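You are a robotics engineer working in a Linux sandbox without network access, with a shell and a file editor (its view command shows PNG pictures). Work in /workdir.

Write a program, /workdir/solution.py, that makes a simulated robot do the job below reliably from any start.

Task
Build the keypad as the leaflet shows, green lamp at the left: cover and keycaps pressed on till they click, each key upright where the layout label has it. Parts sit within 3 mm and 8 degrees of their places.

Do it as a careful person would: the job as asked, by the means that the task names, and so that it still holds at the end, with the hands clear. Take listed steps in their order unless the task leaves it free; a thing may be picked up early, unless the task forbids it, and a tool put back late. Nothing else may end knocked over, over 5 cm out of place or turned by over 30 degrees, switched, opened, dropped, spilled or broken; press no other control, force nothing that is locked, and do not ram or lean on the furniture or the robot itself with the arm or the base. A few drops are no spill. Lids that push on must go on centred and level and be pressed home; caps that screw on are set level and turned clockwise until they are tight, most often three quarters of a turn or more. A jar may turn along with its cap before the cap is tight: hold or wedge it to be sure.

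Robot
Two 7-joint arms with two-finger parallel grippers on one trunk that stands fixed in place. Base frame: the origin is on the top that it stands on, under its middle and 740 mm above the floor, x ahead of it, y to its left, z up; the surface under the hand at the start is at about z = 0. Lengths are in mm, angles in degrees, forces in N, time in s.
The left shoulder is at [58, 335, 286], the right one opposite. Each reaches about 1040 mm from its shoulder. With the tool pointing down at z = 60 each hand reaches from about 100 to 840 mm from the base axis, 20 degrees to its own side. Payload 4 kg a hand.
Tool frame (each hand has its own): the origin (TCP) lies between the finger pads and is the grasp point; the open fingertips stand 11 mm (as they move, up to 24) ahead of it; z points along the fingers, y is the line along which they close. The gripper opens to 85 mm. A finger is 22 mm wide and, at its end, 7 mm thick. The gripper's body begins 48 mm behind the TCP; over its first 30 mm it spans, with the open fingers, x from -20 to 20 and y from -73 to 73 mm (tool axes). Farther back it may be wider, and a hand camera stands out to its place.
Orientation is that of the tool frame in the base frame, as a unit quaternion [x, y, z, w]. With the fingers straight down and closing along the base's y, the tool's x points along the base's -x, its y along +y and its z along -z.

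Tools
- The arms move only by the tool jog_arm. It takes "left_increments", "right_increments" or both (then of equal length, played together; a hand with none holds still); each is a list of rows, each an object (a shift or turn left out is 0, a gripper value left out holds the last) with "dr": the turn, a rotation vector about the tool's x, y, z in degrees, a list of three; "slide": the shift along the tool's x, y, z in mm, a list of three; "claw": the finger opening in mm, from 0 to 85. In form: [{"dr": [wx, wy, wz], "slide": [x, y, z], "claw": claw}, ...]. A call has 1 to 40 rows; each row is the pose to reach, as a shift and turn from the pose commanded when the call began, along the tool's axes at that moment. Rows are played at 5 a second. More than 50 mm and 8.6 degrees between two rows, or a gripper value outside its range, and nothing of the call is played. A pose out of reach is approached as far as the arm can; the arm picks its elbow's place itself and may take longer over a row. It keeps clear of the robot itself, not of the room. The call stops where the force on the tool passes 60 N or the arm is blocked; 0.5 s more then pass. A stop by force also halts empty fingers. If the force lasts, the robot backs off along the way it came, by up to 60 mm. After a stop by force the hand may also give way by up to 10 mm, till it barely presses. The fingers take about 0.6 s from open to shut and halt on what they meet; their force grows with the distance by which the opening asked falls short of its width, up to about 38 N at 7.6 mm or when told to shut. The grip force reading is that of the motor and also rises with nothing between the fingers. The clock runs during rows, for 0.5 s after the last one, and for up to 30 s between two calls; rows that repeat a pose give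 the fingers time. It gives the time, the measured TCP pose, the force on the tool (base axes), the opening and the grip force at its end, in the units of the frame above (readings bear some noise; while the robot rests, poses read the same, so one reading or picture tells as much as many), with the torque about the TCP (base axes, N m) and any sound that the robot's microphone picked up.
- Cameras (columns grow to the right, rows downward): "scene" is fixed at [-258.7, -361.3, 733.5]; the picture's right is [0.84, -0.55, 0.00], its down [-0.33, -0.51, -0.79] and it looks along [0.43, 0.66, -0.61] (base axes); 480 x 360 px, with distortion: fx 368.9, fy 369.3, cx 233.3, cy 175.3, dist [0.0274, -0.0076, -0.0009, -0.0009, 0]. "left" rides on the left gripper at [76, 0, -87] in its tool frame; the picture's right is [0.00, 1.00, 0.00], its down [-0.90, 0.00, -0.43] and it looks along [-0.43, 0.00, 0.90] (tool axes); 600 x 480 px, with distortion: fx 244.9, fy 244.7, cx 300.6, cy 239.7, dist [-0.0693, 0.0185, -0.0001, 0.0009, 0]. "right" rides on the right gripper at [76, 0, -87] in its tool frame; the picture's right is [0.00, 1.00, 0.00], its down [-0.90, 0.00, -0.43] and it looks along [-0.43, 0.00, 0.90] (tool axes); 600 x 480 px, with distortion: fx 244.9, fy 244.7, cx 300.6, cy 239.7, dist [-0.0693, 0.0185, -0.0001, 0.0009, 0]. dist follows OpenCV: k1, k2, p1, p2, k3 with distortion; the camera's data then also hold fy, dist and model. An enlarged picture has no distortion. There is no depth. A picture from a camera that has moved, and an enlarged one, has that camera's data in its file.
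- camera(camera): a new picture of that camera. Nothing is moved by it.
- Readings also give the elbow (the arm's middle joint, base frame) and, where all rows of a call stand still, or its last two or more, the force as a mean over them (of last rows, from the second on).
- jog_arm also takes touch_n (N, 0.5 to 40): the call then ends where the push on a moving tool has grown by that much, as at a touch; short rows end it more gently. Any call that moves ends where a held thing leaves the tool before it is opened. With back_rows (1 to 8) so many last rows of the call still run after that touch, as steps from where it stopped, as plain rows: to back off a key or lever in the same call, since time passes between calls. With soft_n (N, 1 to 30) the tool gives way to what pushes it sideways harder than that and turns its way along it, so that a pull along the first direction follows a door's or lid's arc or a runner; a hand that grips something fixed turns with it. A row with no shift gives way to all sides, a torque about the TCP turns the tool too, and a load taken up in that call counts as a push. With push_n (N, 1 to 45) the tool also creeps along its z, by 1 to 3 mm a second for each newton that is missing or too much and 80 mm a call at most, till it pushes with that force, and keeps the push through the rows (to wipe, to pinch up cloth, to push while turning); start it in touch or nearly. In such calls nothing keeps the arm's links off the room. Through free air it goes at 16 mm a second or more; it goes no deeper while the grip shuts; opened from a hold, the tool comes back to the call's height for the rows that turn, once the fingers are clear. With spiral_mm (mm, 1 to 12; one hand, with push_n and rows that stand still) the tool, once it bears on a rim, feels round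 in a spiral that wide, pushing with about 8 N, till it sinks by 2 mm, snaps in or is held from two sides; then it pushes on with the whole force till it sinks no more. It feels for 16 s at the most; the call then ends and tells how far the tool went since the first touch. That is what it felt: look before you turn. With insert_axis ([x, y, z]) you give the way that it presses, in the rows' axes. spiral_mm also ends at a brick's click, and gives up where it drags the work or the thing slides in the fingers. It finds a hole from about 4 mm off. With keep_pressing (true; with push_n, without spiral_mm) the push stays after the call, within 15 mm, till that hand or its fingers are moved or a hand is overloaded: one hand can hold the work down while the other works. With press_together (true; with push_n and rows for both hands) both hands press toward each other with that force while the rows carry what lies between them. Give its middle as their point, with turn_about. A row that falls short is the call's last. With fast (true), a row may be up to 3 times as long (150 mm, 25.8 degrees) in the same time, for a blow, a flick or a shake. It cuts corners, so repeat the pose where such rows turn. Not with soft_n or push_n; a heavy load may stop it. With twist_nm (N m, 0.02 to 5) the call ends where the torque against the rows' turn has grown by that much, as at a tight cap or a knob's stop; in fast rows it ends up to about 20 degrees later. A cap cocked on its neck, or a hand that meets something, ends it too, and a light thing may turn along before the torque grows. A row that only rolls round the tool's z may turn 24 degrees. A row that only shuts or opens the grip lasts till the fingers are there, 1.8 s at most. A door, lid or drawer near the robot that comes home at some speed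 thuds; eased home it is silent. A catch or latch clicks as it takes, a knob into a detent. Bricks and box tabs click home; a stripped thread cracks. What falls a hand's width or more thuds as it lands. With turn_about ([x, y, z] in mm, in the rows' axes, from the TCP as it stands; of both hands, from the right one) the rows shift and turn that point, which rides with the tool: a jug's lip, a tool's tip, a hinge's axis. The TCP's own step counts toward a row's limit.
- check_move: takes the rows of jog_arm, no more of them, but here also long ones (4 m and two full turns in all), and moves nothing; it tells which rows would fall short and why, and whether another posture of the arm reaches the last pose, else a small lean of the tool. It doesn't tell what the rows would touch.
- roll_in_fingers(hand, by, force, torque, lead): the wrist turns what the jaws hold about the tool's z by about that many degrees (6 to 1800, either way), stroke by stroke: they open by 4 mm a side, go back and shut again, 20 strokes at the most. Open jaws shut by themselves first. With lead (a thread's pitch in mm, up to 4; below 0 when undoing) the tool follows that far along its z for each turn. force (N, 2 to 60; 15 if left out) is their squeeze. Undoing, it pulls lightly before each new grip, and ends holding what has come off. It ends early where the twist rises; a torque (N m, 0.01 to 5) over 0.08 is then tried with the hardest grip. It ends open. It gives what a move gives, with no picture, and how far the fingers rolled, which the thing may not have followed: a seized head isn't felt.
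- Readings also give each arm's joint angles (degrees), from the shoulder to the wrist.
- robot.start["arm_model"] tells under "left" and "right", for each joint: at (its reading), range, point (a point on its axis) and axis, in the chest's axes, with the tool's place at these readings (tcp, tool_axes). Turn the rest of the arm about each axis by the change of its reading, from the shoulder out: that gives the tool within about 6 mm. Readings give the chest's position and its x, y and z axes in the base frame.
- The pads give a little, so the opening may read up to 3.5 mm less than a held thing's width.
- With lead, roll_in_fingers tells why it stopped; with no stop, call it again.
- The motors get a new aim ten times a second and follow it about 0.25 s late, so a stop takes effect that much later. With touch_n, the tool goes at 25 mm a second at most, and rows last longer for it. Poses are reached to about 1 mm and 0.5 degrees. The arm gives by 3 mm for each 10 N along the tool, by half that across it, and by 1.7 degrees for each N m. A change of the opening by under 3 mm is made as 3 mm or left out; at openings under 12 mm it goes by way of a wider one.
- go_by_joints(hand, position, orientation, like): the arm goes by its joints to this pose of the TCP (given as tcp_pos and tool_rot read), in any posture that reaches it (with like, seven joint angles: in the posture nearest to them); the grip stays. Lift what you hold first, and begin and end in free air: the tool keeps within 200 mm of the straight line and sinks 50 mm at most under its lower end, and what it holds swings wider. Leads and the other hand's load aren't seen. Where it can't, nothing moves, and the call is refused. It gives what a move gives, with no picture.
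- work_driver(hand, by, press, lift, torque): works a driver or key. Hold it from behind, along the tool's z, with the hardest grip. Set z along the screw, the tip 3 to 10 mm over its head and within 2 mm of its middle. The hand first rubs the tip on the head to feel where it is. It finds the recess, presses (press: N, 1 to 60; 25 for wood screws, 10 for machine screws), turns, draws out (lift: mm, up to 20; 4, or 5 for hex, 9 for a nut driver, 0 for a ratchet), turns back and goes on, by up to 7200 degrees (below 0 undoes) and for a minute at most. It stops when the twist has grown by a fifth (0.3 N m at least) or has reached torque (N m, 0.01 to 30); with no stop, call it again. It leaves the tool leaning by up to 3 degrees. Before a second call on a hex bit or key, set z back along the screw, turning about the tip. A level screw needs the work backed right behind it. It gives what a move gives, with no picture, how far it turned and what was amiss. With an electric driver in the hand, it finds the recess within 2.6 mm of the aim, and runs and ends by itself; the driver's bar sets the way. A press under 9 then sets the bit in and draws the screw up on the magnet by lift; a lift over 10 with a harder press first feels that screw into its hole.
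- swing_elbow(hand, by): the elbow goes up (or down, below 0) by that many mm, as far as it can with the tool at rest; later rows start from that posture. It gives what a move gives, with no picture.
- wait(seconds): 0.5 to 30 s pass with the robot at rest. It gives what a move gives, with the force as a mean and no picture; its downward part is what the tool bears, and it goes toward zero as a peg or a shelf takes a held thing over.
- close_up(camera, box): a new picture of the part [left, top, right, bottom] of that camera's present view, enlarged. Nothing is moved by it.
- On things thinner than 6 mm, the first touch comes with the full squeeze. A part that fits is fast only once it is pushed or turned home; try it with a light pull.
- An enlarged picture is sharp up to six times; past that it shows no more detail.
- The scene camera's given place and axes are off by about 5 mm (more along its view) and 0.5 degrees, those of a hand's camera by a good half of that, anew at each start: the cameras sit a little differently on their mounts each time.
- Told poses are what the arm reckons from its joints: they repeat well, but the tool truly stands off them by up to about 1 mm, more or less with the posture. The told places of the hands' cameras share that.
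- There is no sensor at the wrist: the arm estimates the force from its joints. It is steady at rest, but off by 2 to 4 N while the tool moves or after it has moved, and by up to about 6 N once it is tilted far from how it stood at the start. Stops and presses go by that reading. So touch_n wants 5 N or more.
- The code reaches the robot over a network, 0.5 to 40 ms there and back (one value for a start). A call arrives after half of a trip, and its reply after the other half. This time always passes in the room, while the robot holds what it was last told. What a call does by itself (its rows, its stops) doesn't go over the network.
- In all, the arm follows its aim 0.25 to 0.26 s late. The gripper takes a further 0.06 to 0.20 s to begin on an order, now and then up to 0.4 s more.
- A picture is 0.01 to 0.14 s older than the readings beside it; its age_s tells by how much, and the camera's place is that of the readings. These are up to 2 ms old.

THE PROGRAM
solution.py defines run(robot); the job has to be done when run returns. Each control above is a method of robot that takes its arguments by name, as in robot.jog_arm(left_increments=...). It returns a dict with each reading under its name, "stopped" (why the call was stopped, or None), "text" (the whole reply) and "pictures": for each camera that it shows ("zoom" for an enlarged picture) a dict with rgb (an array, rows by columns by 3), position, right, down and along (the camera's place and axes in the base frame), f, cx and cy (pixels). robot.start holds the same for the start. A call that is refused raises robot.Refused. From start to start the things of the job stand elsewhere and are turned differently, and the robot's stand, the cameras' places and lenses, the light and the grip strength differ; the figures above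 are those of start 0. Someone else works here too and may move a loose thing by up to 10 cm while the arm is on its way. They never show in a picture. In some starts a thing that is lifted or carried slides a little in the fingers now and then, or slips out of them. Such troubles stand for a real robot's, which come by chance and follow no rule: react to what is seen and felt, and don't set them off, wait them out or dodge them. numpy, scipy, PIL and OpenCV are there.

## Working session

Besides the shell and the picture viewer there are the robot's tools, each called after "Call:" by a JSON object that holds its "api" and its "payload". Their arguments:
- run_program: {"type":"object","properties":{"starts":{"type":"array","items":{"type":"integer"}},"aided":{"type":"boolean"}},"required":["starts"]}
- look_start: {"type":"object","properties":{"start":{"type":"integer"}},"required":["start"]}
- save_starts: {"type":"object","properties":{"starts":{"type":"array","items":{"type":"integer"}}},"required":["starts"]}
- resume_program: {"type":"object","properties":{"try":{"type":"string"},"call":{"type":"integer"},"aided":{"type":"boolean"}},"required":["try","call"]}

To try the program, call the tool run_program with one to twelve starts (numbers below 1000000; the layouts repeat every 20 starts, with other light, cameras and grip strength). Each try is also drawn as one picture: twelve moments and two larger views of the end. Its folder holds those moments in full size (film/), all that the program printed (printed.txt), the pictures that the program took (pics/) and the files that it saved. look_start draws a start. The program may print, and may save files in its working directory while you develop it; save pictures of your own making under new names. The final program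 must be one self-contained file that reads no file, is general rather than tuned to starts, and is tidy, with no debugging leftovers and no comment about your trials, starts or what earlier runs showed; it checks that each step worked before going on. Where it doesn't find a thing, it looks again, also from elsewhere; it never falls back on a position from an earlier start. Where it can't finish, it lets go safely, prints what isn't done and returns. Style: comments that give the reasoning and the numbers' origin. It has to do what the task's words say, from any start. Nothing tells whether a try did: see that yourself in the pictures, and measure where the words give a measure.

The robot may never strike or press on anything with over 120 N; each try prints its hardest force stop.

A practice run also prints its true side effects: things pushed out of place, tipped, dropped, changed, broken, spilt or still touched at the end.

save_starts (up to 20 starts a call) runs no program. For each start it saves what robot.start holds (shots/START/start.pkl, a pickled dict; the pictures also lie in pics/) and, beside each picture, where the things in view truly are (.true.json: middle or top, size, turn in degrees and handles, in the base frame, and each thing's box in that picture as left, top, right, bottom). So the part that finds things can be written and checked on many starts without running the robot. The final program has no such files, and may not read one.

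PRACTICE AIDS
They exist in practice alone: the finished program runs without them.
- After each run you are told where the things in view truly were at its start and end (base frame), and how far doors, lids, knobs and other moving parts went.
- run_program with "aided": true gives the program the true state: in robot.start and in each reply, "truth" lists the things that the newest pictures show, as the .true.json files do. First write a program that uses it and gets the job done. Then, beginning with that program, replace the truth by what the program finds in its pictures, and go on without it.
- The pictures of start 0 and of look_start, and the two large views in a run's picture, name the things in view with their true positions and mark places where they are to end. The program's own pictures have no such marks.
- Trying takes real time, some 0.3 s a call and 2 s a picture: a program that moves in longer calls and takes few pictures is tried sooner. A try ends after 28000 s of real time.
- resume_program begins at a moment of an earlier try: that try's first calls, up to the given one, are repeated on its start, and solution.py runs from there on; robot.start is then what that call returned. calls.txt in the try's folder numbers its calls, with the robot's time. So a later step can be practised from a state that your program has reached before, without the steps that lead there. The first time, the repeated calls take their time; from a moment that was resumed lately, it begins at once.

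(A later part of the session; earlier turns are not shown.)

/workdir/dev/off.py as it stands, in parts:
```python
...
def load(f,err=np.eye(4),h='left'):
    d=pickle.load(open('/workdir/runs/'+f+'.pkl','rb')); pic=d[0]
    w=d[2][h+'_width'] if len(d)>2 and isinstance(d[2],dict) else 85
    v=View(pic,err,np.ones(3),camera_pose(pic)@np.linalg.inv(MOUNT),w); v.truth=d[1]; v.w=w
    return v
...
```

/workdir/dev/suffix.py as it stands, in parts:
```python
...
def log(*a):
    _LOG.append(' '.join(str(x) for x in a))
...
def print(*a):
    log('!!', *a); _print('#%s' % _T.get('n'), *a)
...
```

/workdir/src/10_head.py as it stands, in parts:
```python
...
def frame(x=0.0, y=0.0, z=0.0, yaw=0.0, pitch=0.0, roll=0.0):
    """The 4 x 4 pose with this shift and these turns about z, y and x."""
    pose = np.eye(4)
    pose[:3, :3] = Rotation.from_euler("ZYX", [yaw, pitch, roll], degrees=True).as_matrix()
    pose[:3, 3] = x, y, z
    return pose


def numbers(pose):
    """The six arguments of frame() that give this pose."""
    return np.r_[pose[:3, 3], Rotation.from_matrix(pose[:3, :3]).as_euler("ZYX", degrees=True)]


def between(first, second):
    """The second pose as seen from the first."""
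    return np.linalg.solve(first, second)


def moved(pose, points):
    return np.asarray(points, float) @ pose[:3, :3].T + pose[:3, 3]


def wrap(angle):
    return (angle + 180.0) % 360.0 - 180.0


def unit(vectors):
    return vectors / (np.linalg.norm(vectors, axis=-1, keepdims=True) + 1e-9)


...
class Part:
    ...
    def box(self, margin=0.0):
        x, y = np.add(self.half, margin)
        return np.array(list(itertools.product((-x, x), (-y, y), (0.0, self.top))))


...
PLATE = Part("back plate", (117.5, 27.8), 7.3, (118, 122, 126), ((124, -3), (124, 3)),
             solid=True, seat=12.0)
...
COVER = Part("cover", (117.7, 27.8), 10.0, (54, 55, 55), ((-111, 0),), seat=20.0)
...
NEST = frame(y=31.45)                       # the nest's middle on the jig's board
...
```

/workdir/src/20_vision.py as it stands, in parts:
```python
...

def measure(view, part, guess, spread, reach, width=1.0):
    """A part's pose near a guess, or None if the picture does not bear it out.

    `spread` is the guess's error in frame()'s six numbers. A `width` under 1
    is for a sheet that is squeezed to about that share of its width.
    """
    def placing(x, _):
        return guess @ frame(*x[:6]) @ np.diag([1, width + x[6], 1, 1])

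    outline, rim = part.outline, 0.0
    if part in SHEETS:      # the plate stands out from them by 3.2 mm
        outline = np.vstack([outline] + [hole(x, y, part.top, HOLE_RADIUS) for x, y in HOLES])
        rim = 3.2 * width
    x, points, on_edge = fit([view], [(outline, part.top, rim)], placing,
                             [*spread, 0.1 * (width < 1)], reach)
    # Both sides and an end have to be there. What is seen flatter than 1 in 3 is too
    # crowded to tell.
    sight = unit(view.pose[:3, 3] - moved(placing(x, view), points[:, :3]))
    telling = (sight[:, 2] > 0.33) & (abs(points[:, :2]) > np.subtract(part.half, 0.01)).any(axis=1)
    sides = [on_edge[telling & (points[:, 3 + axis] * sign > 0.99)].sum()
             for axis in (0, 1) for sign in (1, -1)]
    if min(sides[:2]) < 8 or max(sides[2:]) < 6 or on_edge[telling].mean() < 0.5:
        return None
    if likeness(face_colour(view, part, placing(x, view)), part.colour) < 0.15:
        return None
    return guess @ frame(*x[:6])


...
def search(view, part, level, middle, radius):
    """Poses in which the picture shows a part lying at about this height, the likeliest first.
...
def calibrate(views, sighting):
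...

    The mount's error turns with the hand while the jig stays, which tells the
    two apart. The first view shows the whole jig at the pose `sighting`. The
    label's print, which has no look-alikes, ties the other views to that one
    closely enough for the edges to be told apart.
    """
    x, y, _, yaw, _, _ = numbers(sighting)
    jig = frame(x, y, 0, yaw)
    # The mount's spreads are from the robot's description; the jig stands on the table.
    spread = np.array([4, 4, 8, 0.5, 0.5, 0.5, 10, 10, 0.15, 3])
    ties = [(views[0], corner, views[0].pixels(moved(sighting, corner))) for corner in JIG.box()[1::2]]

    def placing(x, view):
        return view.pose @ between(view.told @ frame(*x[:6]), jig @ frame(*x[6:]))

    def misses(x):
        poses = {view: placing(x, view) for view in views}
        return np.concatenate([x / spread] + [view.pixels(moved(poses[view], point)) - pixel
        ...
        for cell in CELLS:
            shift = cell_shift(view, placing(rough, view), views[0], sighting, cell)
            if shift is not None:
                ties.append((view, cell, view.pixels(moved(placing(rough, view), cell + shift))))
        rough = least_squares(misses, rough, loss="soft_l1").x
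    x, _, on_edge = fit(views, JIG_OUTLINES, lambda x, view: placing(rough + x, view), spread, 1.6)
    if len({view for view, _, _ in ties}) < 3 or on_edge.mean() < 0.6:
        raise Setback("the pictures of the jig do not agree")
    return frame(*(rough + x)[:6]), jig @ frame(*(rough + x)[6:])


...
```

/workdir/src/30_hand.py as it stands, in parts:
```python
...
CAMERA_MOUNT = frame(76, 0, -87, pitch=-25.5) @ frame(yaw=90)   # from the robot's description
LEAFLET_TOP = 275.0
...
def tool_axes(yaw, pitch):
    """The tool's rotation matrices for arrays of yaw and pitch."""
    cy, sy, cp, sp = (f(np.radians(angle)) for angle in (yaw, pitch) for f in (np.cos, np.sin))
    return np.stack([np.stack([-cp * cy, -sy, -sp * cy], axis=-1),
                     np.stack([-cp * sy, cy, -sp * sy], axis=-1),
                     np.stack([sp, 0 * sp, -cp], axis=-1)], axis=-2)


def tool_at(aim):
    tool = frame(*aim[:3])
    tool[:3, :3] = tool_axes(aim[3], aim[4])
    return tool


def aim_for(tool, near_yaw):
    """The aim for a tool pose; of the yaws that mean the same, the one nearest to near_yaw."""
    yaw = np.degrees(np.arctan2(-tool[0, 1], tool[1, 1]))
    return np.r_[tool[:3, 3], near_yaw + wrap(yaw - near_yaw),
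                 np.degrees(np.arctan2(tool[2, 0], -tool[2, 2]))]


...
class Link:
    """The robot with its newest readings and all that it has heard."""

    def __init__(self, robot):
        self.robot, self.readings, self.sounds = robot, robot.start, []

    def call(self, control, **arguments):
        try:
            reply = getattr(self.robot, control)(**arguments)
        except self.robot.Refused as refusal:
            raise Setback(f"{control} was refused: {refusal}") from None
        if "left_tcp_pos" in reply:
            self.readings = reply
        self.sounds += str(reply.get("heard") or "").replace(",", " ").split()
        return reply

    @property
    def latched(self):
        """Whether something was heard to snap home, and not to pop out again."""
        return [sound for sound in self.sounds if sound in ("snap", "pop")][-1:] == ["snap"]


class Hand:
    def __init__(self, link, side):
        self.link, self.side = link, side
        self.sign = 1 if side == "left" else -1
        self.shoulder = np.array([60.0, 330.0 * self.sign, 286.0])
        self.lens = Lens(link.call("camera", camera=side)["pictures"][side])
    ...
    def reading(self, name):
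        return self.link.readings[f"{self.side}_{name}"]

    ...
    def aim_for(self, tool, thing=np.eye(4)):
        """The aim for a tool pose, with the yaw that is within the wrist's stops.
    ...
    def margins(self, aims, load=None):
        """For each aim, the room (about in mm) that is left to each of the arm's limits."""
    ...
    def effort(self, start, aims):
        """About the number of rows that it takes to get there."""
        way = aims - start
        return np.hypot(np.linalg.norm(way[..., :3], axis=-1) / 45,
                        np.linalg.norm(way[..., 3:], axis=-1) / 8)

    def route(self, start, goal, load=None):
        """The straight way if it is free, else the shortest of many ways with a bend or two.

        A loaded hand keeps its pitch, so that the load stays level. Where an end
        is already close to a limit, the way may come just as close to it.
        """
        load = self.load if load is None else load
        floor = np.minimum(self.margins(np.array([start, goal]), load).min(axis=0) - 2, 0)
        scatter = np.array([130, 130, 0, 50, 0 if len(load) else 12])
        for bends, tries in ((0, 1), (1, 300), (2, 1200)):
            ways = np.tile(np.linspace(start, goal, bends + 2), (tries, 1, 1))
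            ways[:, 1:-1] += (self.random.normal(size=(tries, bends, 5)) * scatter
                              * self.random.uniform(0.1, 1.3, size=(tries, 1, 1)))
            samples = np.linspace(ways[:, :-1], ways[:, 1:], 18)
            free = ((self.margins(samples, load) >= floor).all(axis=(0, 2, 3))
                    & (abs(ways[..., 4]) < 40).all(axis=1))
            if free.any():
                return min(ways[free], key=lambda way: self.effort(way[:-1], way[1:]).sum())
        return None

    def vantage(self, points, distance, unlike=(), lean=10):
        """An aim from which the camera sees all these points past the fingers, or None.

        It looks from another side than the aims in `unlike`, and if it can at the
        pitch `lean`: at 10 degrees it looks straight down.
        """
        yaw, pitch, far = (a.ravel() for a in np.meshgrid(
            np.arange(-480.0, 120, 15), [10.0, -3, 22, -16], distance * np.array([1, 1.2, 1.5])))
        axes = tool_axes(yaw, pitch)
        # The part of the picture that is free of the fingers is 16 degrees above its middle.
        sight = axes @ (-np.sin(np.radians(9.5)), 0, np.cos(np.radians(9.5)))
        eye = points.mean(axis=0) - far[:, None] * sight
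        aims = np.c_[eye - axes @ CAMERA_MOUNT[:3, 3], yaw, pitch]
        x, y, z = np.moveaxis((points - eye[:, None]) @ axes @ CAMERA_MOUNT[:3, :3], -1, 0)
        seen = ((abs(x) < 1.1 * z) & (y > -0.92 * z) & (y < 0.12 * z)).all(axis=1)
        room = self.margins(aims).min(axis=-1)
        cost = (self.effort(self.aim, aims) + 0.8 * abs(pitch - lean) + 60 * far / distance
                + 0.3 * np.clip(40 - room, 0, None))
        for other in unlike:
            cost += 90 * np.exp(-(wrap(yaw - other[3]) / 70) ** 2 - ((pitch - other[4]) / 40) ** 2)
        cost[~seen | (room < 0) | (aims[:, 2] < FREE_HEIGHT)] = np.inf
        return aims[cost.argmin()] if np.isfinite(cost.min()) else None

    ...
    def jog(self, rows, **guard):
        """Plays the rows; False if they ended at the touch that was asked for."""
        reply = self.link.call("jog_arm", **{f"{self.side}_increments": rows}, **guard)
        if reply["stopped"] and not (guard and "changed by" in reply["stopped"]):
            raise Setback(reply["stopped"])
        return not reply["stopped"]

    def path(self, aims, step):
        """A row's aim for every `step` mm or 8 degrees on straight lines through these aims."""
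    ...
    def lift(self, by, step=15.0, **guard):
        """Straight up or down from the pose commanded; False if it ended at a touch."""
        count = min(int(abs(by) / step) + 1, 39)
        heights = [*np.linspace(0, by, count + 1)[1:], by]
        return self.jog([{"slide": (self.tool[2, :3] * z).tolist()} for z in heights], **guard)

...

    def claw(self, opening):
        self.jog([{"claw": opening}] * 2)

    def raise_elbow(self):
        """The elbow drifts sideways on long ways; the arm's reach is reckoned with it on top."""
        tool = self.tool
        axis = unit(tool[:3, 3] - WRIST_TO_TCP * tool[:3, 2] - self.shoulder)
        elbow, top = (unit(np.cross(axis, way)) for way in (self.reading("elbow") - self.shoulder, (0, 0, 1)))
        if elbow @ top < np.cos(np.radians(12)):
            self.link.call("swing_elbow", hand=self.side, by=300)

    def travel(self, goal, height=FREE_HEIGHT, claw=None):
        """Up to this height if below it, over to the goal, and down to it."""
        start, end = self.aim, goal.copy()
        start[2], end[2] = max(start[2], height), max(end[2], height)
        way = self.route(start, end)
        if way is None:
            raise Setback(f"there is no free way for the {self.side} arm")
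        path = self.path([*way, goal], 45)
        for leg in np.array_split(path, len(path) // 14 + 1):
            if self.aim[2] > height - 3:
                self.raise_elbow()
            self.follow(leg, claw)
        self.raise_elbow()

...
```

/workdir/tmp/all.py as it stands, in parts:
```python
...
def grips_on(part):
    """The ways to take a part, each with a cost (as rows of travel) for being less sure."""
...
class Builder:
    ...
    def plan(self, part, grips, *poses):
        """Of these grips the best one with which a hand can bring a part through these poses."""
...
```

```bash
cd /workdir && python3 - <<'EOF'
import re
def sub(f, a, b):
    s=open(f).read(); assert s.count(a)==1,(f,a,s.count(a)); open(f,'w').write(s.replace(a,b))

V='src/20_vision.py'
sub(V,'''    # The mount's spreads are from the robot's description; the jig stands on the table.
    spread = np.array([4, 4, 8, 0.5, 0.5, 0.5, 10, 10, 0.15, 3])''','''    # The mount's six spreads are from the robot's description. The jig stands on
    # the table, which leaves its x, y and yaw.
    spread = np.array([4, 4, 8, 0.5, 0.5, 0.5, 10, 10, 3])''')
sub(V,'''    def placing(x, view):
        return view.pose @ between(view.told @ frame(*x[:6]), jig @ frame(*x[6:]))
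''','''    def result(x):
        return frame(*x[:6]), jig @ frame(x[6], x[7], 0, x[8])

    def placing(x, view):
        mount_error, pose = result(x)
        return view.pose @ between(view.told @ mount_error, pose)
''')
sub(V,'''    return frame(*(rough + x)[:6]), jig @ frame(*(rough + x)[6:])''','''    return result(rough + x)''')

# both ends when in sight
sub(V,'''def measure(view, part, guess, spread, reach, width=1.0):
    """A part's pose near a guess, or None if the picture does not bear it out.

    `spread` is the guess's error in frame()'s six numbers. A `width` under 1
    is for a sheet that is squeezed to about that share of its width.
    """''','''def measure(view, part, guess, spread, reach, width=1.0, ends=1):
    """A part's pose near a guess, or None if the picture does not bear it out.

    `spread` is the guess's error in frame()'s six numbers. A `width` under 1
    is for a sheet that is squeezed to about that share of its width. Both sides
    have to be seen, and so many `ends`.
    """''')
sub(V,'''    # Both sides and an end have to be there. What is seen flatter than 1 in 3 is too
    # crowded to tell.
''','''    # What is seen flatter than 1 in 3 is too crowded to tell.
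''')
sub(V,'''    if min(sides[:2]) < 8 or max(sides[2:]) < 6 or on_edge[telling].mean() < 0.5:''',
'''    if min(sides[:2]) < 8 or sorted(sides[2:])[-ends] < 6 or on_edge[telling].mean() < 0.5:''')

H='src/30_hand.py'
sub(H,'''        yaw, pitch, far = (a.ravel() for a in np.meshgrid(
            np.arange(-480.0, 120, 15), [10.0, -3, 22, -16], distance * np.array([1, 1.2, 1.5])))
        axes = tool_axes(yaw, pitch)
        # The part of the picture that is free of the fingers is 16 degrees above its middle.
        sight = axes @ (-np.sin(np.radians(9.5)), 0, np.cos(np.radians(9.5)))
        eye = points.mean(axis=0) - far[:, None] * sight
        aims = np.c_[eye - axes @ CAMERA_MOUNT[:3, 3], yaw, pitch]
        x, y, z = np.moveaxis((points - eye[:, None]) @ axes @ CAMERA_MOUNT[:3, :3], -1, 0)
        seen = ((abs(x) < 1.1 * z) & (y > -0.92 * z) & (y < 0.12 * z)).all(axis=1)
        room = self.margins(aims).min(axis=-1)
        cost = (self.effort(self.aim, aims) + 0.8 * abs(pitch - lean) + 60 * far / distance
                + 0.3 * np.clip(40 - room, 0, None))
        for other in unlike:
            cost += 90 * np.exp(-(wrap(yaw - other[3]) / 70) ** 2 - ((pitch - other[4]) / 40) ** 2)
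''','''        yaw, pitch, far, right, up = (a.ravel() for a in np.meshgrid(
            np.arange(-480.0, 120, 15), [10.0, -3, 22, -16, -28], distance * np.array([1, 1.2, 1.5]),
            [0, -0.3, 0.3], [0, -0.15, 0.2]))
        axes = tool_axes(yaw, pitch)
        # The part of the picture that is free of the fingers lies 0.29 focal lengths above
        # its middle. The points go there, or a little aside if the arm has no room for that.
        sight = unit(np.c_[right, -0.29 - up, np.ones(len(up))]) @ CAMERA_MOUNT[:3, :3].T
        eye = points.mean(axis=0) - far[:, None] * np.einsum("nij,nj->ni", axes, sight)
        aims = np.c_[eye - axes @ CAMERA_MOUNT[:3, 3], yaw, pitch]
        x, y, z = np.moveaxis((points - eye[:, None]) @ axes @ CAMERA_MOUNT[:3, :3], -1, 0)
        seen = ((abs(x) < 1.1 * z) & (y > -0.92 * z) & (y < 0.12 * z)).all(axis=1)
        room = self.margins(aims).min(axis=-1)
        cost = (self.effort(self.aim, aims) + 0.8 * abs(pitch - lean) + 60 * far / distance
                + 80 * np.hypot(right, up) + 0.3 * np.clip(40 - room, 0, None))
        for other in unlike:
            alike = np.exp(-(wrap(yaw - other[3]) / 70) ** 2 - ((pitch - other[4]) / 40) ** 2)
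            cost += np.where(alike > 0.92, np.inf, 90 * alike)
''')
sub(H,'''    def claw(self, opening):
        self.jog([{"claw": opening}] * 2)
''','''    def claw(self, opening):
        """Opens or shuts the fingers; twice if a sheet that gives way is taken for lost."""
        rows = [{"claw": opening}] * 2
        if self.link.call("jog_arm", **{f"{self.side}_increments": rows})["stopped"]:
            self.jog(rows)

    def unwind(self):
        """Turns the arm by its joints if shoulder or wrist are bent over backward.

        They reach the same poses like that, but soon run into their stops.
        """
        joints = self.reading("joint angles")
        if abs(joints[0] + self.sign * self.heading) > 90 or joints[5] < -30:
            # On such a way the tool may sink by 50 mm, and it has to clear the leaflet.
            height = LEAFLET_TOP + 105
            self.lift(max(height - self.aim[2], 1), step=30)
            place = self.shoulder + 430 * frame(yaw=self.heading)[:3, 0]
            tool = tool_at([*place[:2], height, self.heading - 180, 0])
            self.link.call("go_by_joints", hand=self.side, position=tool[:3, 3].tolist(),
                           orientation=Rotation.from_matrix(tool[:3, :3]).as_quat().tolist(),
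                           like=[-self.sign * self.heading, 25, 0, 85, 0, 70, 0])
''')
sub(H,'''    @property
    def aim(self):
        # The last joint is at 0 when the camera points away from the shoulder.
        x, y, _ = self.reading("tcp_pos") - self.shoulder
        heading = np.degrees(np.arctan2(y, x))
        return aim_for(self.tool, heading - 180 - self.sign * self.reading("joint angles")[6])
''','''    @property
    def heading(self):
        """The direction from the shoulder to the hand."""
        x, y, _ = self.reading("tcp_pos") - self.shoulder
        return float(np.degrees(np.arctan2(y, x)))

    @property
    def aim(self):
        # The last joint is at 0 when the camera points away from the shoulder.
        return aim_for(self.tool, self.heading - 180 - self.sign * self.reading("joint angles")[6])
''')
sub(H,'''        """Up to this height if below it, over to the goal, and down to it."""
''','''        """Up to this height if below it, over to the goal, and down to it."""
        if not len(self.load):
            self.unwind()
''')
EOF
cat > tmp/f1.py <<'EOF'
import sys,re,json; sys.path.insert(0,'/workdir/dev')
from off import *
class R:
    Refused=Exception
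    def __init__(s,d): s.start=d
    def camera(s,camera): return {'pictures':s.start['pictures']}
rng=np.random.default_rng(0)
for s in range(20):
    d=pickle.load(open('/workdir/shots/%d/start.pkl'%s,'rb')); b=Builder(R(d))
    T={}
    for f in glob.glob('/workdir/shots/%d/pics/*.true.json'%s):
        j=json.load(open(f)); j=j if isinstance(j,list) else j.get('things',j)
        for t in j: T.setdefault(t['name'],{})[tuple(t['centre'])]=t
    ys=[634,534,484,584,584,285,684,234,834,834,634,634,584,384,534,584,85,684,684,534]
    nest=frame(275 if s in (0,7,8,9,14) else 325,ys[s]-296,0,-90); b.jig=nest@np.linalg.inv(NEST)
    for h in b.hands: h.leaflet=nest[0,3]+155
    def can(pts,dist,lean=10): return any(h.vantage(pts,dist,lean=lean) is not None for h in b.hands)
    out=[]
    for name,part in (('keypad back plate',PLATE),('keypad cover',COVER)):
        for t in T.get(name,{}).values():
            p=frame(*t['centre'][:2],part.store,t['yaw'])
            ok=[];pl=[]
            for k in range(8):
                q=p.copy()
                if k: 
                    q[:2,3]+=100*frame(yaw=rng.uniform(0,360))[:2,0]*rng.uniform(.3,1); q=q@frame(yaw=rng.uniform(-25,25))
                ok.append('y' if can(moved(q,part.box(22)),170) else 's' if can(moved(q,part.box(5)),170) else '-')
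                try: b.plan(part,grips_on(part),q,nest@frame(z=part.seat)); pl.append('y')
                except Setback: pl.append('-')
            out.append('%s %s yaw %d %s %s'%(part.name[:3],t['centre'][:2],t['yaw'],''.join(ok),''.join(pl)))
    print(s,' | '.join(out),[[round(j) for j in d[h+'_joint angles']] for h in ('left','right')])
EOF
time python3 tmp/f1.py
```

```text
0 bac [38.0, 636.0] yaw 105 yyyyyyyy yyyyyyyy | cov [384.0, 339.0] yaw -89 yyyyyyyy y-y-yyyy [[-23, 22, 24, 79, -9, 80, -133], [47, 21, 0, 78, 0, 80, 134]]
1 bac [131.0, 572.0] yaw -147 yyyyyyyy yyyyyyyy | cov [422.0, 268.0] yaw -93 yyyyyyyy yyy-yy-y [[18, 30, 54, 81, -24, 81, -144], [42, 19, -3, 83, 1, 78, 135]]
2 cov [431.0, 154.0] yaw -97 yyyyyyyy yy----yy [[26, 31, 53, 78, -24, 82, -154], [-5, 20, -42, 90, 14, 75, 142]]
3 bac [173.0, 596.0] yaw -65 yyyyyyyy yyyyyyyy | cov [438.0, 273.0] yaw -93 yyyyyyyy yyyyy-yy [[1, 10, 29, 94, -5, 77, -151], [44, 20, -2, 81, 1, 79, 134]]
4 bac [138.0, 585.0] yaw 153 yyyyyyyy yyyyyyyy | cov [439.0, 361.0] yaw -83 yyyyyyyy y-----yy [[5, 28, 44, 76, -19, 84, -142], [51, 24, 2, 71, -1, 85, 131]]
5 bac [139.0, 93.0] yaw -86 yyyyyyyy yyyyyy-y | cov [429.0, -9.0] yaw -92 yyyyyyyy yyy-yyyy [[34, 45, -11, 44, 8, 91, 139], [-27, 24, 15, 83, -6, 74, -137]]
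6 bac [148.0, 652.0] yaw 175 yyyyyyyy yyyyyyyy | cov [425.0, 340.0] yaw -93 yyyyyyyy y-yyyyyy [[-22, 27, 24, 78, -11, 77, -133], [52, 28, 1, 79, 0, 73, 129]]
7 bac [56.0, 166.0] yaw -164 yyyyyyyy yyyyyyyy | cov [391.0, -66.0] yaw -90 yyyyyyyy yy--yyyy [[34, 23, -18, 84, 7, 73, 127], [-34, 25, 10, 88, -4, 68, -135]]
8 bac [11.0, 683.0] yaw 68 yyyyyyyy yyyyyyyy | cov [386.0, 538.0] yaw -86 yyyyyyyy yyyy-y-- [[8, 10, 40, 98, -7, 74, -146], [50, 25, 1, 76, 0, 78, 130]]
9 bac [39.0, 657.0] yaw 96 yyyyyyyy yyyyyyyy | cov [387.0, 543.0] yaw -81 yyyyyyyy yy--y--y [[-29, 23, 17, 85, -7, 72, -134], [51, 24, 4, 75, -2, 82, 132]]
10 bac [92.0, 601.0] yaw 72 yyyyyyyy yyyyyyyy | cov [426.0, 338.0] yaw -90 yyyyyyyy yy-yyyyy [[-15, 23, 26, 92, -11, 68, -137], [50, 25, 1, 74, 0, 81, 130]]
11 cov [442.0, 340.0] yaw -96 yyyyyyyy y-yyyy-- [[-16, 24, 28, 80, -11, 78, -136], [48, 24, 0, 83, 0, 73, 132]]
12 bac [144.0, 544.0] yaw 153 yyyyyyyy yyyyyyyy | cov [432.0, 371.0] yaw -87 yyyyyyyy yyyyyyy- [[0, 25, 37, 90, -16, 70, -140], [51, 24, 4, 77, -2, 79, 132]]
13 cov [435.0, 73.0] yaw -93 yyyyyyyy y--yyyyy [[37, 27, -20, 79, 9, 76, 123], [19, 12, 46, 98, -9, 73, -151]]
14 bac [116.0, 573.0] yaw -133 yyyyyyyy yyyyyyyy | cov [386.0, 321.0] yaw -109 yyyyyyyy yy-yyyyy [[10, 13, 35, 88, -7, 82, -154], [49, 25, 1, 85, 0, 70, 132]]
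15 bac [89.0, 547.0] yaw 20 yyyyyyyy yyyyyyyy | cov [432.0, 374.0] yaw -72 yyyyyyyy yyyyy-y- [[-5, 21, 36, 77, -12, 85, -141], [49, 25, 0, 79, 0, 77, 131]]
16 cov [439.0, -219.0] yaw -87 yyyyyyyy y--y-yyy [[40, 47, 4, 38, -3, 95, 142], [-8, 32, 36, 77, -19, 77, -136]]
17 bac [123.0, 646.0] yaw -101 yyyyyyyy yyyyyyyy | cov [441.0, 368.0] yaw -89 yyyyyyyy yy---yyy [[-4, 25, 38, 81, -15, 79, -138], [46, 22, -1, 79, 0, 79, 133]]
18 bac [70.0, 626.0] yaw -116 yyyyyyyy yyyyyyyy | cov [431.0, 390.0] yaw -88 yyyyyyyy y-yyyyyy [[-30, 22, 16, 84, -6, 75, -133], [52, 25, 4, 77, -2, 78, 132]]
19 bac [236.0, 504.0] yaw -55 yyyyyyyy yyyyyyyy | cov [442.0, 264.0] yaw 96 yyyyyyyy yy-y--yy [[122, -33, 72, 99, 32, 92, 128], [7, 22, -34, 80, 12, 81, 139]]
real	0m9.379s
user	0m9.113s
sys	0m0.257s
```

```bash
cd /workdir && ls runs/038_start13; grep -h -i -E "someone|moved" runs/0{27,28,37,38}*/*.txt | cut -c1-250 | head -40; python3 - <<'EOF'
import json,glob
for s in (0,1,5,16):
    T={}
    for f in glob.glob('/workdir/shots/%d/pics/*.true.json'%s):
        j=json.load(open(f)); j=j if isinstance(j,list) else j.get('things',j)
        for t in j: T[t['name']]=t
    for n,t in T.items():
        if 'keycap' not in n: print(s,n,t['centre'],t.get('size'),t['yaw'])
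EOF
```

```text
calls.pkl
calls.txt
film
film.png
log.txt
pics
printed.txt
solution.py
0 keypad back plate [38.0, 636.0, 7.0] [248.0, 56.0, 15.0] 105.0
0 keypad circuit sheet [382.0, 630.0, 28.0] [229.0, 49.0, 1.0] -91.0
0 rubber dome sheet [300.0, 634.0, 31.0] [229.0, 49.0, 6.0] -89.0
0 keypad cover [384.0, 339.0, 8.0] [236.0, 56.0, 16.0] -89.0
1 keypad back plate [131.0, 572.0, 7.0] [248.0, 56.0, 15.0] -147.0
1 keypad circuit sheet [432.0, 530.0, 28.0] [229.0, 49.0, 1.0] -91.0
1 rubber dome sheet [350.0, 534.0, 31.0] [229.0, 49.0, 6.0] -89.0
1 keypad cover [422.0, 268.0, 8.0] [236.0, 56.0, 16.0] -93.0
5 keypad back plate [139.0, 93.0, 7.0] [248.0, 56.0, 15.0] -86.0
5 keypad circuit sheet [430.0, 280.0, 28.0] [229.0, 49.0, 1.0] -89.0
5 rubber dome sheet [350.0, 285.0, 31.0] [229.0, 49.0, 6.0] -89.0
5 keypad cover [429.0, -9.0, 8.0] [236.0, 56.0, 16.0] -92.0
16 keypad circuit sheet [432.0, 80.0, 28.0] [229.0, 49.0, 1.0] -91.0
16 rubber dome sheet [350.0, 85.0, 31.0] [229.0, 49.0, 6.0] -89.0
16 keypad cover [439.0, -219.0, 8.0] [236.0, 56.0, 16.0] -87.0
```

```bash
cd /workdir && grep -h -E "^!!" runs/0{27,28,37,38}*/log.txt | sed -e 's/key [0-9] of the [a-z]* row/key/' | sort | uniq -c | sort -rn; for r in runs/0{27,28,37,38}*; do python3 - $r <<'EOF'
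import sys,re
L=open(sys.argv[1]+'/log.txt').read().split('\n')
out=[]
for name in ('back plate','cover','circuit sheet','dome sheet'):
    seen=[]
    for l in L:
        if l.startswith('  measure '+name):
            m=re.search(r'\[\(\[([-\d., ]*)\], ([-\d.]*)',l)
            if m:
                c=[float(x) for x in m.group(1).split(',')]
                if c[2]<{'back plate':9,'cover':10}.get(name,31.5) and (name in('back plate','cover') or c[2]>27.5) and (not seen or max(abs(c[0]-seen[-1][0]),abs(c[1]-seen[-1][1]))>8): seen.append(c[:2]+[float(m.group(2))])
    if len(seen)>1 and name in ('back plate','cover'): out.append((name,seen))
print(sys.argv[1],out)
EOF
done
```

```text
     20 !! pressing the cover on: the cover did not click and stay; trying again
     18 !! laying the back plate: the back plate is no longer where it was; trying again
     18 !! key: the left arm fell short of its aim; trying again
     13 !! key: the keycap is not seen in the fingers; trying again
     11 !! The keypad is built.
     10 !! key: the keycap is not seen where it was; trying again
     10 !! calibrating on the jig: the left arm fell short of its aim; trying again
      7 !! key: the keycap did not click and stay; trying again
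      6 !! key: the right camera gets no good view of the jig; trying again
      5 !! pressing the cover on: the cover did not click; trying again
      5 !! key: the keycap is no longer where it was; trying again
      5 !! key: the keycap did not settle on its stem; trying again
      4 !! key: the keycap is not seen on its stem; trying again
      2 !! laying the dome sheet: the dome sheet is no longer where it was; trying again
      2 !! laying the dome sheet: stopped in row 5 (left hand): the held thing left the tool; the commanded pose is now the measured one; trying again
      2 !! laying the dome sheet: stopped in row 2 (left hand): the held thing left the tool; the commanded pose is now the measured one; trying again
      2 !! key: the fingers met something over the keycap; trying again
      2 !! Stopped: pressing the cover on did not work in 10 tries. Not done: pressing the cover on, and all that follows it.
      2 !! Stopped: laying the dome sheet did not work in 10 tries. Not done: laying the dome sheet, and all that follows it.
      2 !! Stopped: key did not work in 6 tries. Not done: key 1 of the far row, key 2 of the far row, key 3 of the far row, key 4 of the far row, key 5 of the far row, key 6 of the far row, key 7 of the far row, key 8 of the far row, key 1 of the near row, key 2 of the near row, key 3 of the near row, key 4 of the near row, key 5 of the near row, key 6 of the near row, key 7 of the near row, key 8 of the near row
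      1 !! laying the dome sheet: the left arm fell short of its aim; trying again
      1 !! laying the dome sheet: stopped in row 4 (left hand): the held thing left the tool; the commanded pose is now the measured one; trying again
      1 !! laying the dome sheet: stopped in row 1 (left hand): the held thing left the tool; the commanded pose is now the measured one; trying again
      1 !! laying the circuit sheet: the left arm fell short of its aim; trying again
      1 !! laying the back plate: there is no free way for the right arm; trying again
      1 !! laying the back plate: the left arm fell short of its aim; trying again
      1 !! laying the back plate: the back plate is not seen in the fingers; trying again
      1 !! key: there is no free way for the right arm; trying again
      1 !! key: there is no free way for the left arm; trying again
      1 !! key: the keycap does not go onto its stem; trying again
      1 !! Stopped: laying the dome sheet did not work in 6 tries. Not done: laying the dome sheet, laying the cover, pressing the cover on, key, key 2 of the far row, key 3 of the far row, key 4 of the far row, key 5 of the far row, key 6 of the far row, key 7 of the far row, key 8 of the far row, key 1 of the near row, key 2 of the near row, key 3 of the near row, key 4 of the near row, key 5 of the near row, key 6 of the near row, key 7 of the near row, key 8 of the near row
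      1 !! Stopped: laying the back plate did not work in 10 tries. Not done: laying the back plate, and all that follows it.
      1 !! Stopped: key did not work in 6 tries. Not done: key 8 of the far row, key 1 of the near row, key 2 of the near row, key 3 of the near row, key 4 of the near row, key 5 of the near row, key 6 of the near row, key 7 of the near row, key 8 of the near row
      1 !! Stopped: key did not work in 6 tries. Not done: key 2 of the far row, key 3 of the far row, key 4 of the far row, key 5 of the far row, key 6 of the far row, key 7 of the far row, key 8 of the far row, key 1 of the near row, key 2 of the near row, key 3 of the near row, key 4 of the near row, key 5 of the near row, key 6 of the near row, key 7 of the near row, key 8 of the near row
      1 !! Stopped: key did not work in 10 tries. Not done: key 8 of the far row, and all that follows it.
      1 !! Stopped: key did not work in 10 tries. Not done: key 2 of the near row, and all that follows it.
      1 !! Stopped: calibrating on the jig did not work in 10 tries. Not done: calibrating on the jig, and all that follows it.
      1 !! Stopped: a keycap was not found standing upright. Not done: key, key 5 of the far row, key 6 of the far row, key 7 of the far row, key 8 of the far row, key 1 of the near row, key 2 of the near row, key 3 of the near row, key 4 of the near row, key 5 of the near row, key 6 of the near row, key 7 of the near row, key 8 of the near row
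      1 !! Stopped: a keycap was not found standing upright. Not done: key, key 1 of the near row, key 2 of the near row, key 3 of the near row, key 4 of the near row, key 5 of the near row, key 6 of the near row, key 7 of the near row, key 8 of the near row
runs/027_start0 []
runs/028_start1 [('back plate', [[131.0, 572.0, -147.0], [182.0, 604.0, -147.0]])]
runs/028_start10 []
runs/028_start11 []
runs/028_start12 []
runs/028_start2 []
runs/028_start3 []
runs/028_start4 []
runs/028_start5 []
runs/028_start6 []
runs/028_start7 []
runs/028_start8 []
runs/028_start9 []
runs/037_start14 []
runs/038_start13 []
runs/038_start15 [('back plate', [[89.0, 547.0, 20.0], [77.0, 492.0, 20.0]])]
runs/038_start16 []
runs/038_start17 []
runs/038_start18 []
runs/038_start19 []
runs/038_start22 []
runs/038_start25 []
runs/038_start27 []
runs/038_start28 []
runs/038_start29 []
runs/038_start31 []
```

View /workdir/runs/038_start13/film.png

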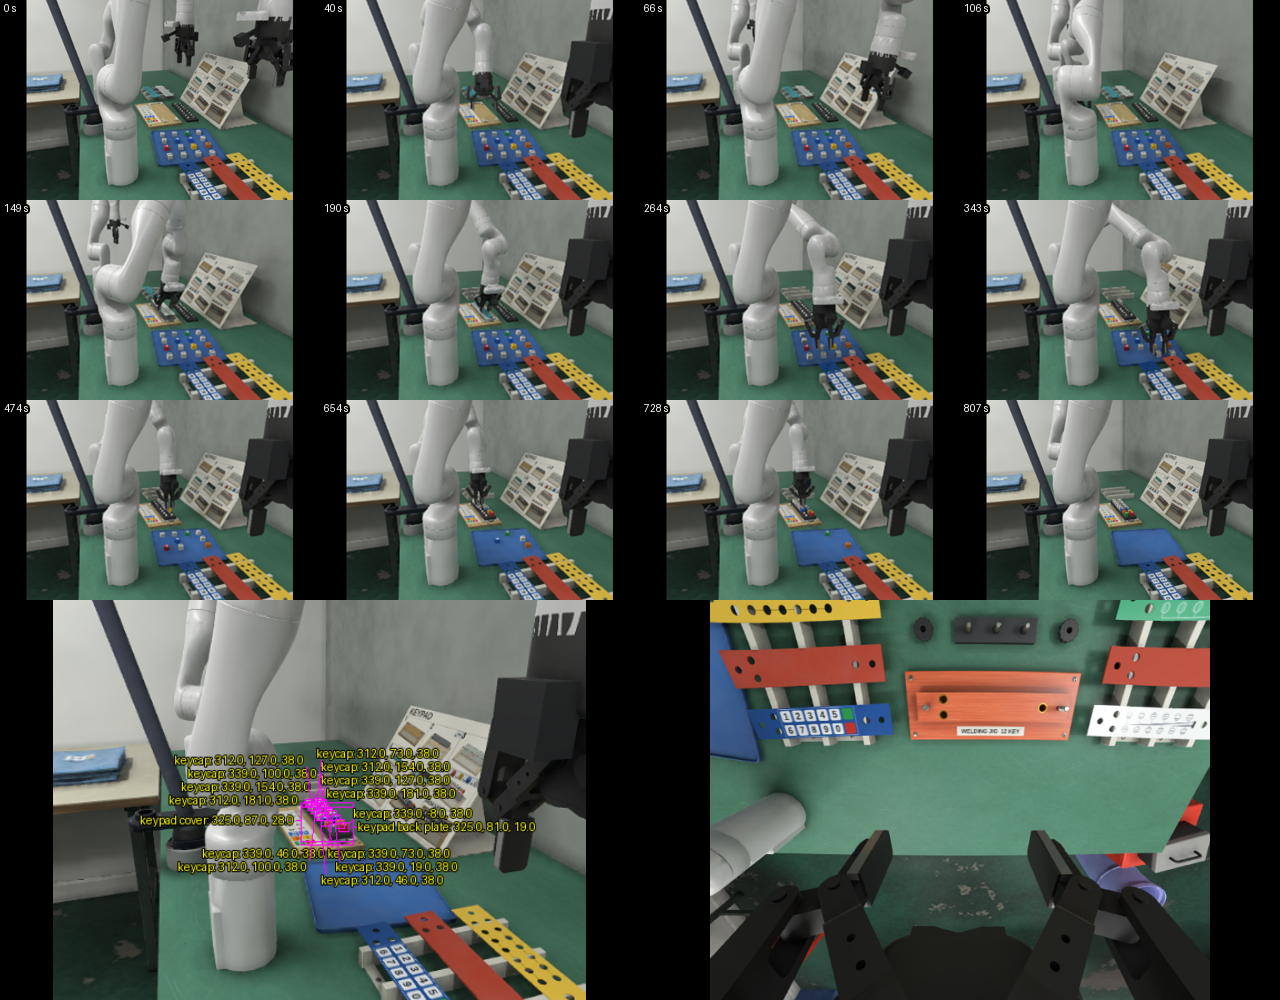

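```bash
cd /workdir && grep -n -B3 -A12 "no free way" runs/038_start27/log.txt | cut -c1-260 | head -80; cat dev/p1.py | head -50
```

```text
43-   #33 t=55.1 l 14 [ 197.6   275.7   255.   -167.65  -34.38] F [1.1, -1.0, 0.2] w 85.3 0.1 j [21, 8, 20, 120, -10, 86, -9] 
44-   #34 t=58.2 l 13 [ 201.6   730.3   299.3  -180.34   -0.34] F [0.6, -2.1, 0.6] w 85.3 0.0 j [-36, 20, 49, 89, -15, 78, 87] 
45-   #35 t=59.4 l swing_elbow [ 201.8   730.    299.5  -180.34   -0.34] F [0.1, -1.5, -0.3] w 85.3 0.0 j [-42, 19, 39, 89, -12, 76, 83] left hand out of reach, approached as far as the arm can: row 1
46:!! laying the back plate: there is no free way for the right arm; trying again
47-   #36 t=60.4 r 2 [ 199.6  -730.1   301.5  -180.      0.34] F [-0.2, 0.0, -0.9] w 85.3 0.0 j [-60, 16, 15, 89, -4, 75, 76] 
48-   #37 t=63.4 r 12 [ 365.   -365.8   227.1  -229.71  -14.91] F [-1.0, -1.6, -1.1] w 85.3 0.1 j [-10, 14, 7, 108, -10, 71, -28] 
49-   #38 t=66.3 r 12 [ 362.3   -28.5   178.6  -251.47   -9.36] F [1.3, 0.0, -0.7] w 85.3 0.1 j [37, 22, -2, 106, -11, 50, -104] 
50-   #39 t=69.2 r 12 [ 181.3   -63.1   136.9  -180.      9.98] F [2.2, -0.1, -2.2] w 85.3 0.0 j [64, 13, -14, 131, 22, 36, -95] 
51-   #40 close_up [101, 3, 499, 322]
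52-  measure jig 10 [243.34 -61.75  -1.63 -89.86  -0.    -0.12] ('vs guess', array([-1.34,  0.37, -0.9 ,  0.19, -0.  , -0.12])) 
53-   #41 t=72.6 r 14 [245.9  -63.   136.8  -86.02   9.81] F [1.1, -2.3, -1.0] w 85.3 0.1 j [10, 20, -48, 129, 18, 31, 24] 
54-   #42 t=73.7 r swing_elbow [245.8  -63.   136.9  -86.02   9.81] F [1.2, -0.3, -0.6] w 85.3 0.0 j [15, 18, -41, 129, 11, 30, 31] right hand out of reach, approached as far as the arm can: row 1
55-   #43 t=76.8 r 13 [305.4  -61.5  137.1   -0.37  10.33] F [-0.9, -2.2, 0.8] w 85.3 0.0 j [2, 41, -62, 108, 32, 59, 103] 
56-   #44 t=79.0 r swing_elbow [ 305.4   -61.7   136.8  -359.79   10.33] F [-1.1, -3.5, 1.5] w 85.3 0.0 j [29, 27, -17, 109, 0, 52, 135] right hand out of reach, approached as far as the arm can: row 1
57-   #45 close_up [100, 3, 498, 322]
58-  measure jig 10 [245.14 -61.35  -2.13 -89.85   0.08   0.14] ('vs guess', array([-0.4 ,  1.8 , -2.13,  0.  ,  0.08,  0.14])) 
--
210-  measure cover 8 [276.81 -60.85  18.03 -90.39  -0.12   0.02] ('vs guess', array([ 0.37,  0.31, -1.37, -0.04,  0.11,  0.07])) [([275.0, -62.0, 28.0], -90.0, 0, [20.0, 36.0])]
211-  sight_jig [ 0.19  0.5   0.17 -0.02]
212-== key 1 of the far row
213:!! key 1 of the far row: there is no free way for the right arm; trying again
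214-   #151 t=226.5 r 2 [ 215.2   -60.8    96.5  -179.87   10.21] F [2.5, -0.4, 0.5] w 85.3 0.1 j [90, 21, 26, 134, 1, 23, -66] 
215-   #152 t=229.9 r 14 [ 362.2  -112.4   227.1  -254.51  -13.79] F [-0.7, -0.9, -0.5] w 85.3 0.0 j [63, 15, 48, 112, -29, 62, -76] 
216-   #153 t=231.4 r swing_elbow [ 362.   -112.5   227.   -254.35  -13.78] F [-0.7, -0.9, -0.4] w 85.3 0.1 j [46, 12, 26, 111, -23, 59, -83] right hand out of reach, approached as far as the arm can: row 1
217-   #154 t=234.7 r 14 [ 376.9  -408.9   257.6  -186.89   -8.27] F [-0.3, -1.5, 0.3] w 85.3 0.1 j [10, 12, 28, 104, -4, 73, 13] 
218-   #155 t=237.8 r 13 [ 200.2  -729.6   301.1  -180.     -0.11] F [2.3, -0.6, -0.8] w 85.3 0.0 j [-45, 18, 36, 89, -11, 76, 82] 
219-   #156 t=238.7 r swing_elbow [ 200.2  -729.6   301.1  -180.     -0.11] F [2.3, -0.9, -0.9] w 85.3 0.0 j [-45, 18, 36, 89, -11, 76, 82] right hand out of reach, approached as far as the arm can: row 1
220:!! key 1 of the far row: there is no free way for the left arm; trying again
221-   #157 t=239.6 l 2 [ 202.2   729.8   300.5  -180.34   -0.34] F [-0.6, -1.1, -0.4] w 85.3 0.1 j [-42, 18, 39, 89, -11, 77, 83] 
222-   #158 t=241.4 l swing_elbow [ 202.1   729.9   300.5  -180.34   -0.34] F [0.1, -0.7, -1.0] w 85.3 0.1 j [-62, 16, 12, 88, -3, 76, 74] left hand out of reach, approached as far as the arm can: row 1
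223-   #159 t=244.2 l 11 [ 432.3   424.7   349.4  -113.82  -11.56] F [0.0, 0.0, 0.1] w 85.3 0.0 j [11, 18, 45, 82, -19, 94, -32] 
224-   #160 t=245.6 l swing_elbow [ 432.3   425.2   349.7  -113.81  -11.63] F [0.5, -0.2, -0.1] w 85.3 0.0 j [1, 16, 31, 82, -15, 93, -36] left hand out of reach, approached as far as the arm can: row 1
225-   #161 t=248.1 l 10 [ 420.     67.8   418.8  -147.84  -20.2 ] F [1.2, 0.1, -0.3] w 85.3 0.0 j [31, 26, 12, 56, -22, 110, -57] 
226-   #162 t=250.7 l 10 [ 244.8  -200.7   478.8   -89.84  -16.1 ] F [0.1, -0.7, -0.6] w 85.3 0.0 j [85, 28, 41, 43, -29, 100, -148] 
227-   #163 t=252.0 l swing_elbow [ 245.6  -200.9   479.6   -89.85  -16.18] F [0.2, -1.0, 0.7] w 85.3 0.1 j [78, 27, 25, 42, -20, 98, -152] left hand out of reach, approached as far as the arm can: row 1
228-   #164 camera 
229-   #165 t=252.9 l swing_elbow [ 245.6  -200.9   479.4   -89.85  -16.18] F [0.2, -1.0, 0.7] w 85.3 0.1 j [78, 27, 25, 42, -20, 98, -152] left hand out of reach, approached as far as the arm can: row 1
230-   #166 t=256.2 l 14 [ 240.6  -239.7   339.7  -183.33   -2.41] F [1.3, -0.1, -0.8] w 85.3 0.0 j [74, 44, 9, 34, -9, 103, -66] 
231-   #167 t=259.3 l 13 [ 251.4  -281.1   220.2  -269.77   10.14] F [-0.2, -0.4, -0.2] w 85.3 0.0 j [66, 43, -10, 61, 4, 67, 16] 
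232-   #168 close_up [159, 52, 436, 274]

def probe(robot):
    link = Link(robot); hand = Hand(link, 'left')
    def st(tag):
        _print(tag, hand.aim[:3], hand.reading('force'), link.sounds); link.sounds.clear()
    hand.mount_error = frame(0.09, -0.14, -2.12, -0.19, 0.16, -0.03)
    jig = frame(275.06, 537.22, 0, -89.94) @ np.linalg.inv(NEST); hand.leaflet = 430
    N = jig @ NEST
    def see():
        hand.travel(np.array([337.3, 537.6, 95.1, -0.12, 10.21]), claw=85)
        v = hand.picture(moved(N @ frame(z=20), COVER.box(22)))
        j = sight_jig(v, jig); p = measure(v, COVER, j @ NEST @ frame(z=21), (3, 3, 3, 1, 2, 3), 3)
        _print('cover', numbers(between(j @ NEST, p)))
    aim = hand.aim_for(N @ frame(z=31) @ fingertip_on(0, -10)); aim[1] = 534
    for way in ((0, -2), (2, 0), (-2, 0), (0, 2), (-3, 0)):
        hand.travel(raised(aim, 12), claw=0)
        hand.go(raised(aim, 2), step=6)
        hand.lift(-4.5, step=1.5); st('touch')
        hand.jog([{"slide": (np.array([*way, 0]) @ hand.tool[:3, :3] * k).tolist()} for k in (0.25, .5, .75, 1, 1)]); st('drag %s' % (way,))
        hand.lift(-10, step=1.5); _print(link.sounds, hand.aim[:3], hand.reading("force"))
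        hand.lift(17, step=3)
        popped = not link.latched; st("up")
        see()
        if not popped: break
```

```bash
cd /workdir && python3 - <<'EOF'
def sub(f, a, b):
    s=open(f).read(); assert s.count(a)==1,(f,a,s.count(a)); open(f,'w').write(s.replace(a,b))
H='src/30_hand.py'
sub(H,'''        scatter = np.array([130, 130, 0, 50, 0 if len(load) else 12])
        for bends, tries in ((0, 1), (1, 300), (2, 1200)):
            ways = np.tile(np.linspace(start, goal, bends + 2), (tries, 1, 1))
            ways[:, 1:-1] += (self.random.normal(size=(tries, bends, 5)) * scatter
                              * self.random.uniform(0.1, 1.3, size=(tries, 1, 1)))
''','''        for bends, tries, climb in [(0, 1, 0), (1, 300, 0), (2, 1000, 0)] + [(2, 1000, 100)] * 4:
            detours = (self.random.normal(size=(tries, bends, 5))
                       * (130, 130, climb, 50, 0 if len(load) else 12)
                       * self.random.uniform(0.1, 1.3, size=(tries, 1, 1)))
            detours[..., 2] = abs(detours[..., 2])
            ways = np.tile(np.linspace(start, goal, bends + 2), (tries, 1, 1))
            ways[:, 1:-1] += detours
''')
EOF
cat > tmp/f2.py <<'EOF'
import sys,re,json; sys.path.insert(0,'/workdir/dev')
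from off import *
class R:
    Refused=Exception
    def __init__(s,d): s.start=d
    def camera(s,camera): return {'pictures':s.start['pictures']}
d=pickle.load(open('/workdir/shots/7/start.pkl','rb')); b=Builder(R(d))
for h in b.hands: h.leaflet=430
L,Rr=b.hands
for h,a,g in ((Rr,[200,-730,300,-180,0],[181.3,-63.1,136.9,-180,10]),(Rr,[215.2,-60.8,200,-180,10],[200,-730,300,-180,0]),(L,[200,730,300,-180,0],[245,-200,479,-90,-16]),(L,[200,730,300,-180,0],[250,-60,90,-270,10])):
    t=time.time(); out=[h.route(np.array(a,float),np.array(g,float)) for _ in range(10)]
    print(sum(o is not None for o in out),'%.2f'%((time.time()-t)/10),[round(h.effort(o[:-1],o[1:]).sum()) for o in out if o is not None])
EOF
python3 tmp/f2.py
```

```text
6 0.27 [41, 28, 40, 35, 40, 28]
9 0.10 [25, 25, 25, 20, 22, 24, 35, 22, 30]
7 0.17 [32, 28, 30, 35, 28, 31, 29]
10 0.02 [24, 25, 26, 24, 24, 24, 24, 30, 26, 27]
```

```bash
cd /workdir && python3 - <<'EOF'
s=open('src/30_hand.py').read()
a=s.index('    def route(self'); b=s.index('    def vantage(self')
s=s[:a]+'''    def route(self, start, goal, load=None):
        """The straight way if it is free, else a short one with two bends, or None.

        The bends are bred: the best ways of each round are varied for the next, ever
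        less. A loaded hand keeps its pitch, so that the load stays level. Where an
        end is already close to a limit, the way may come just as close to it.
        """
        load = self.load if load is None else load
        floor = np.minimum(self.margins(np.array([start, goal]), load).min(axis=0) - 2, 0)

        def overstep(ways):
            samples = np.linspace(ways[:, :-1], ways[:, 1:], 18)
            return np.maximum(floor - self.margins(samples, load), 0).max(axis=(0, 2, 3))

        best = np.linspace(start, goal, 4)[None]
        if not overstep(best).any():
            return best[0, [0, -1]]
        for share in 0.8 ** np.arange(9):
            ways = best[self.random.integers(len(best), size=300)]
            ways[:, 1:-1] += (self.random.normal(size=(300, 2, 5)) * share
                              * (130, 130, 50, 50, 0 if len(load) else 12))
            ways[..., 2] = np.maximum(ways[..., 2], min(start[2], goal[2]))
            ways[..., 4] = np.clip(ways[..., 4], -40, 40)
            ways = np.vstack([best, ways])
            beyond = overstep(ways)
            cost = self.effort(ways[:, :-1], ways[:, 1:]).sum(axis=1) + beyond + 100 * (beyond > 0)
            best = ways[np.argsort(cost)[:20]]
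        return None if overstep(best)[0] else best[0]

'''+s[b:]
open('src/30_hand.py','w').write(s)
EOF
python3 tmp/f2.py
```

```text
10 0.21 [18, 18, 18, 18, 18, 19, 18, 18, 18, 18]
10 0.21 [18, 18, 19, 17, 18, 18, 18, 19, 17, 18]
10 0.20 [26, 26, 26, 26, 26, 26, 26, 26, 26, 26]
10 0.20 [22, 23, 23, 23, 23, 23, 22, 23, 23, 23]
```

```bash
cd /workdir && python3 - <<'EOF'
s=open('src/30_hand.py').read()
a=s.index('        def overstep(ways):'); b=s.index('    def vantage(self')
s=s[:a]+'''        def room(ways):
            """At 18 points of each leg."""
            samples = np.linspace(ways[:, :-1], ways[:, 1:], 18, axis=2)
            return (self.margins(samples, load) - floor).min(axis=-1).reshape(len(ways), -1)

        best = np.linspace(start, goal, 4)[None]
        if room(best).min() >= 0:
            return best[0, [0, -1]]
        for share in 0.8 ** np.arange(9):
            ways = best[self.random.integers(len(best), size=300)]
            ways[:, 1:-1] += (self.random.normal(size=(300, 2, 5)) * share
                              * (130, 130, 50, 50, 0 if len(load) else 12))
            ways[..., 2] = np.maximum(ways[..., 2], min(start[2], goal[2]))
            ways[..., 4] = np.clip(ways[..., 4], -40, 40)
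            ways = np.vstack([best, ways])
            rooms = room(ways)
            least = np.minimum(rooms.min(axis=1), 0)
            # The arm cuts corners by up to 25 mm, so that much room is worth a detour.
            cost = (self.effort(ways[:, :-1], ways[:, 1:]).sum(axis=1) + 100 * (least < 0) - least
                    + np.maximum(25 - rooms, 0).mean(axis=1))
            best = ways[np.argsort(cost)[:20]]
        return best[0] if room(best)[0].min() >= 0 else None

'''+s[b:]
open('src/30_hand.py','w').write(s)
EOF
python3 tmp/f2.py
```

```text
10 0.23 [20, 20, 20, 20, 20, 20, 20, 20, 21, 21]
10 0.23 [19, 19, 19, 19, 19, 19, 20, 20, 19, 19]
10 0.23 [27, 27, 27, 27, 27, 27, 27, 27, 27, 27]
10 0.23 [23, 23, 23, 23, 24, 23, 23, 23, 23, 23]
```

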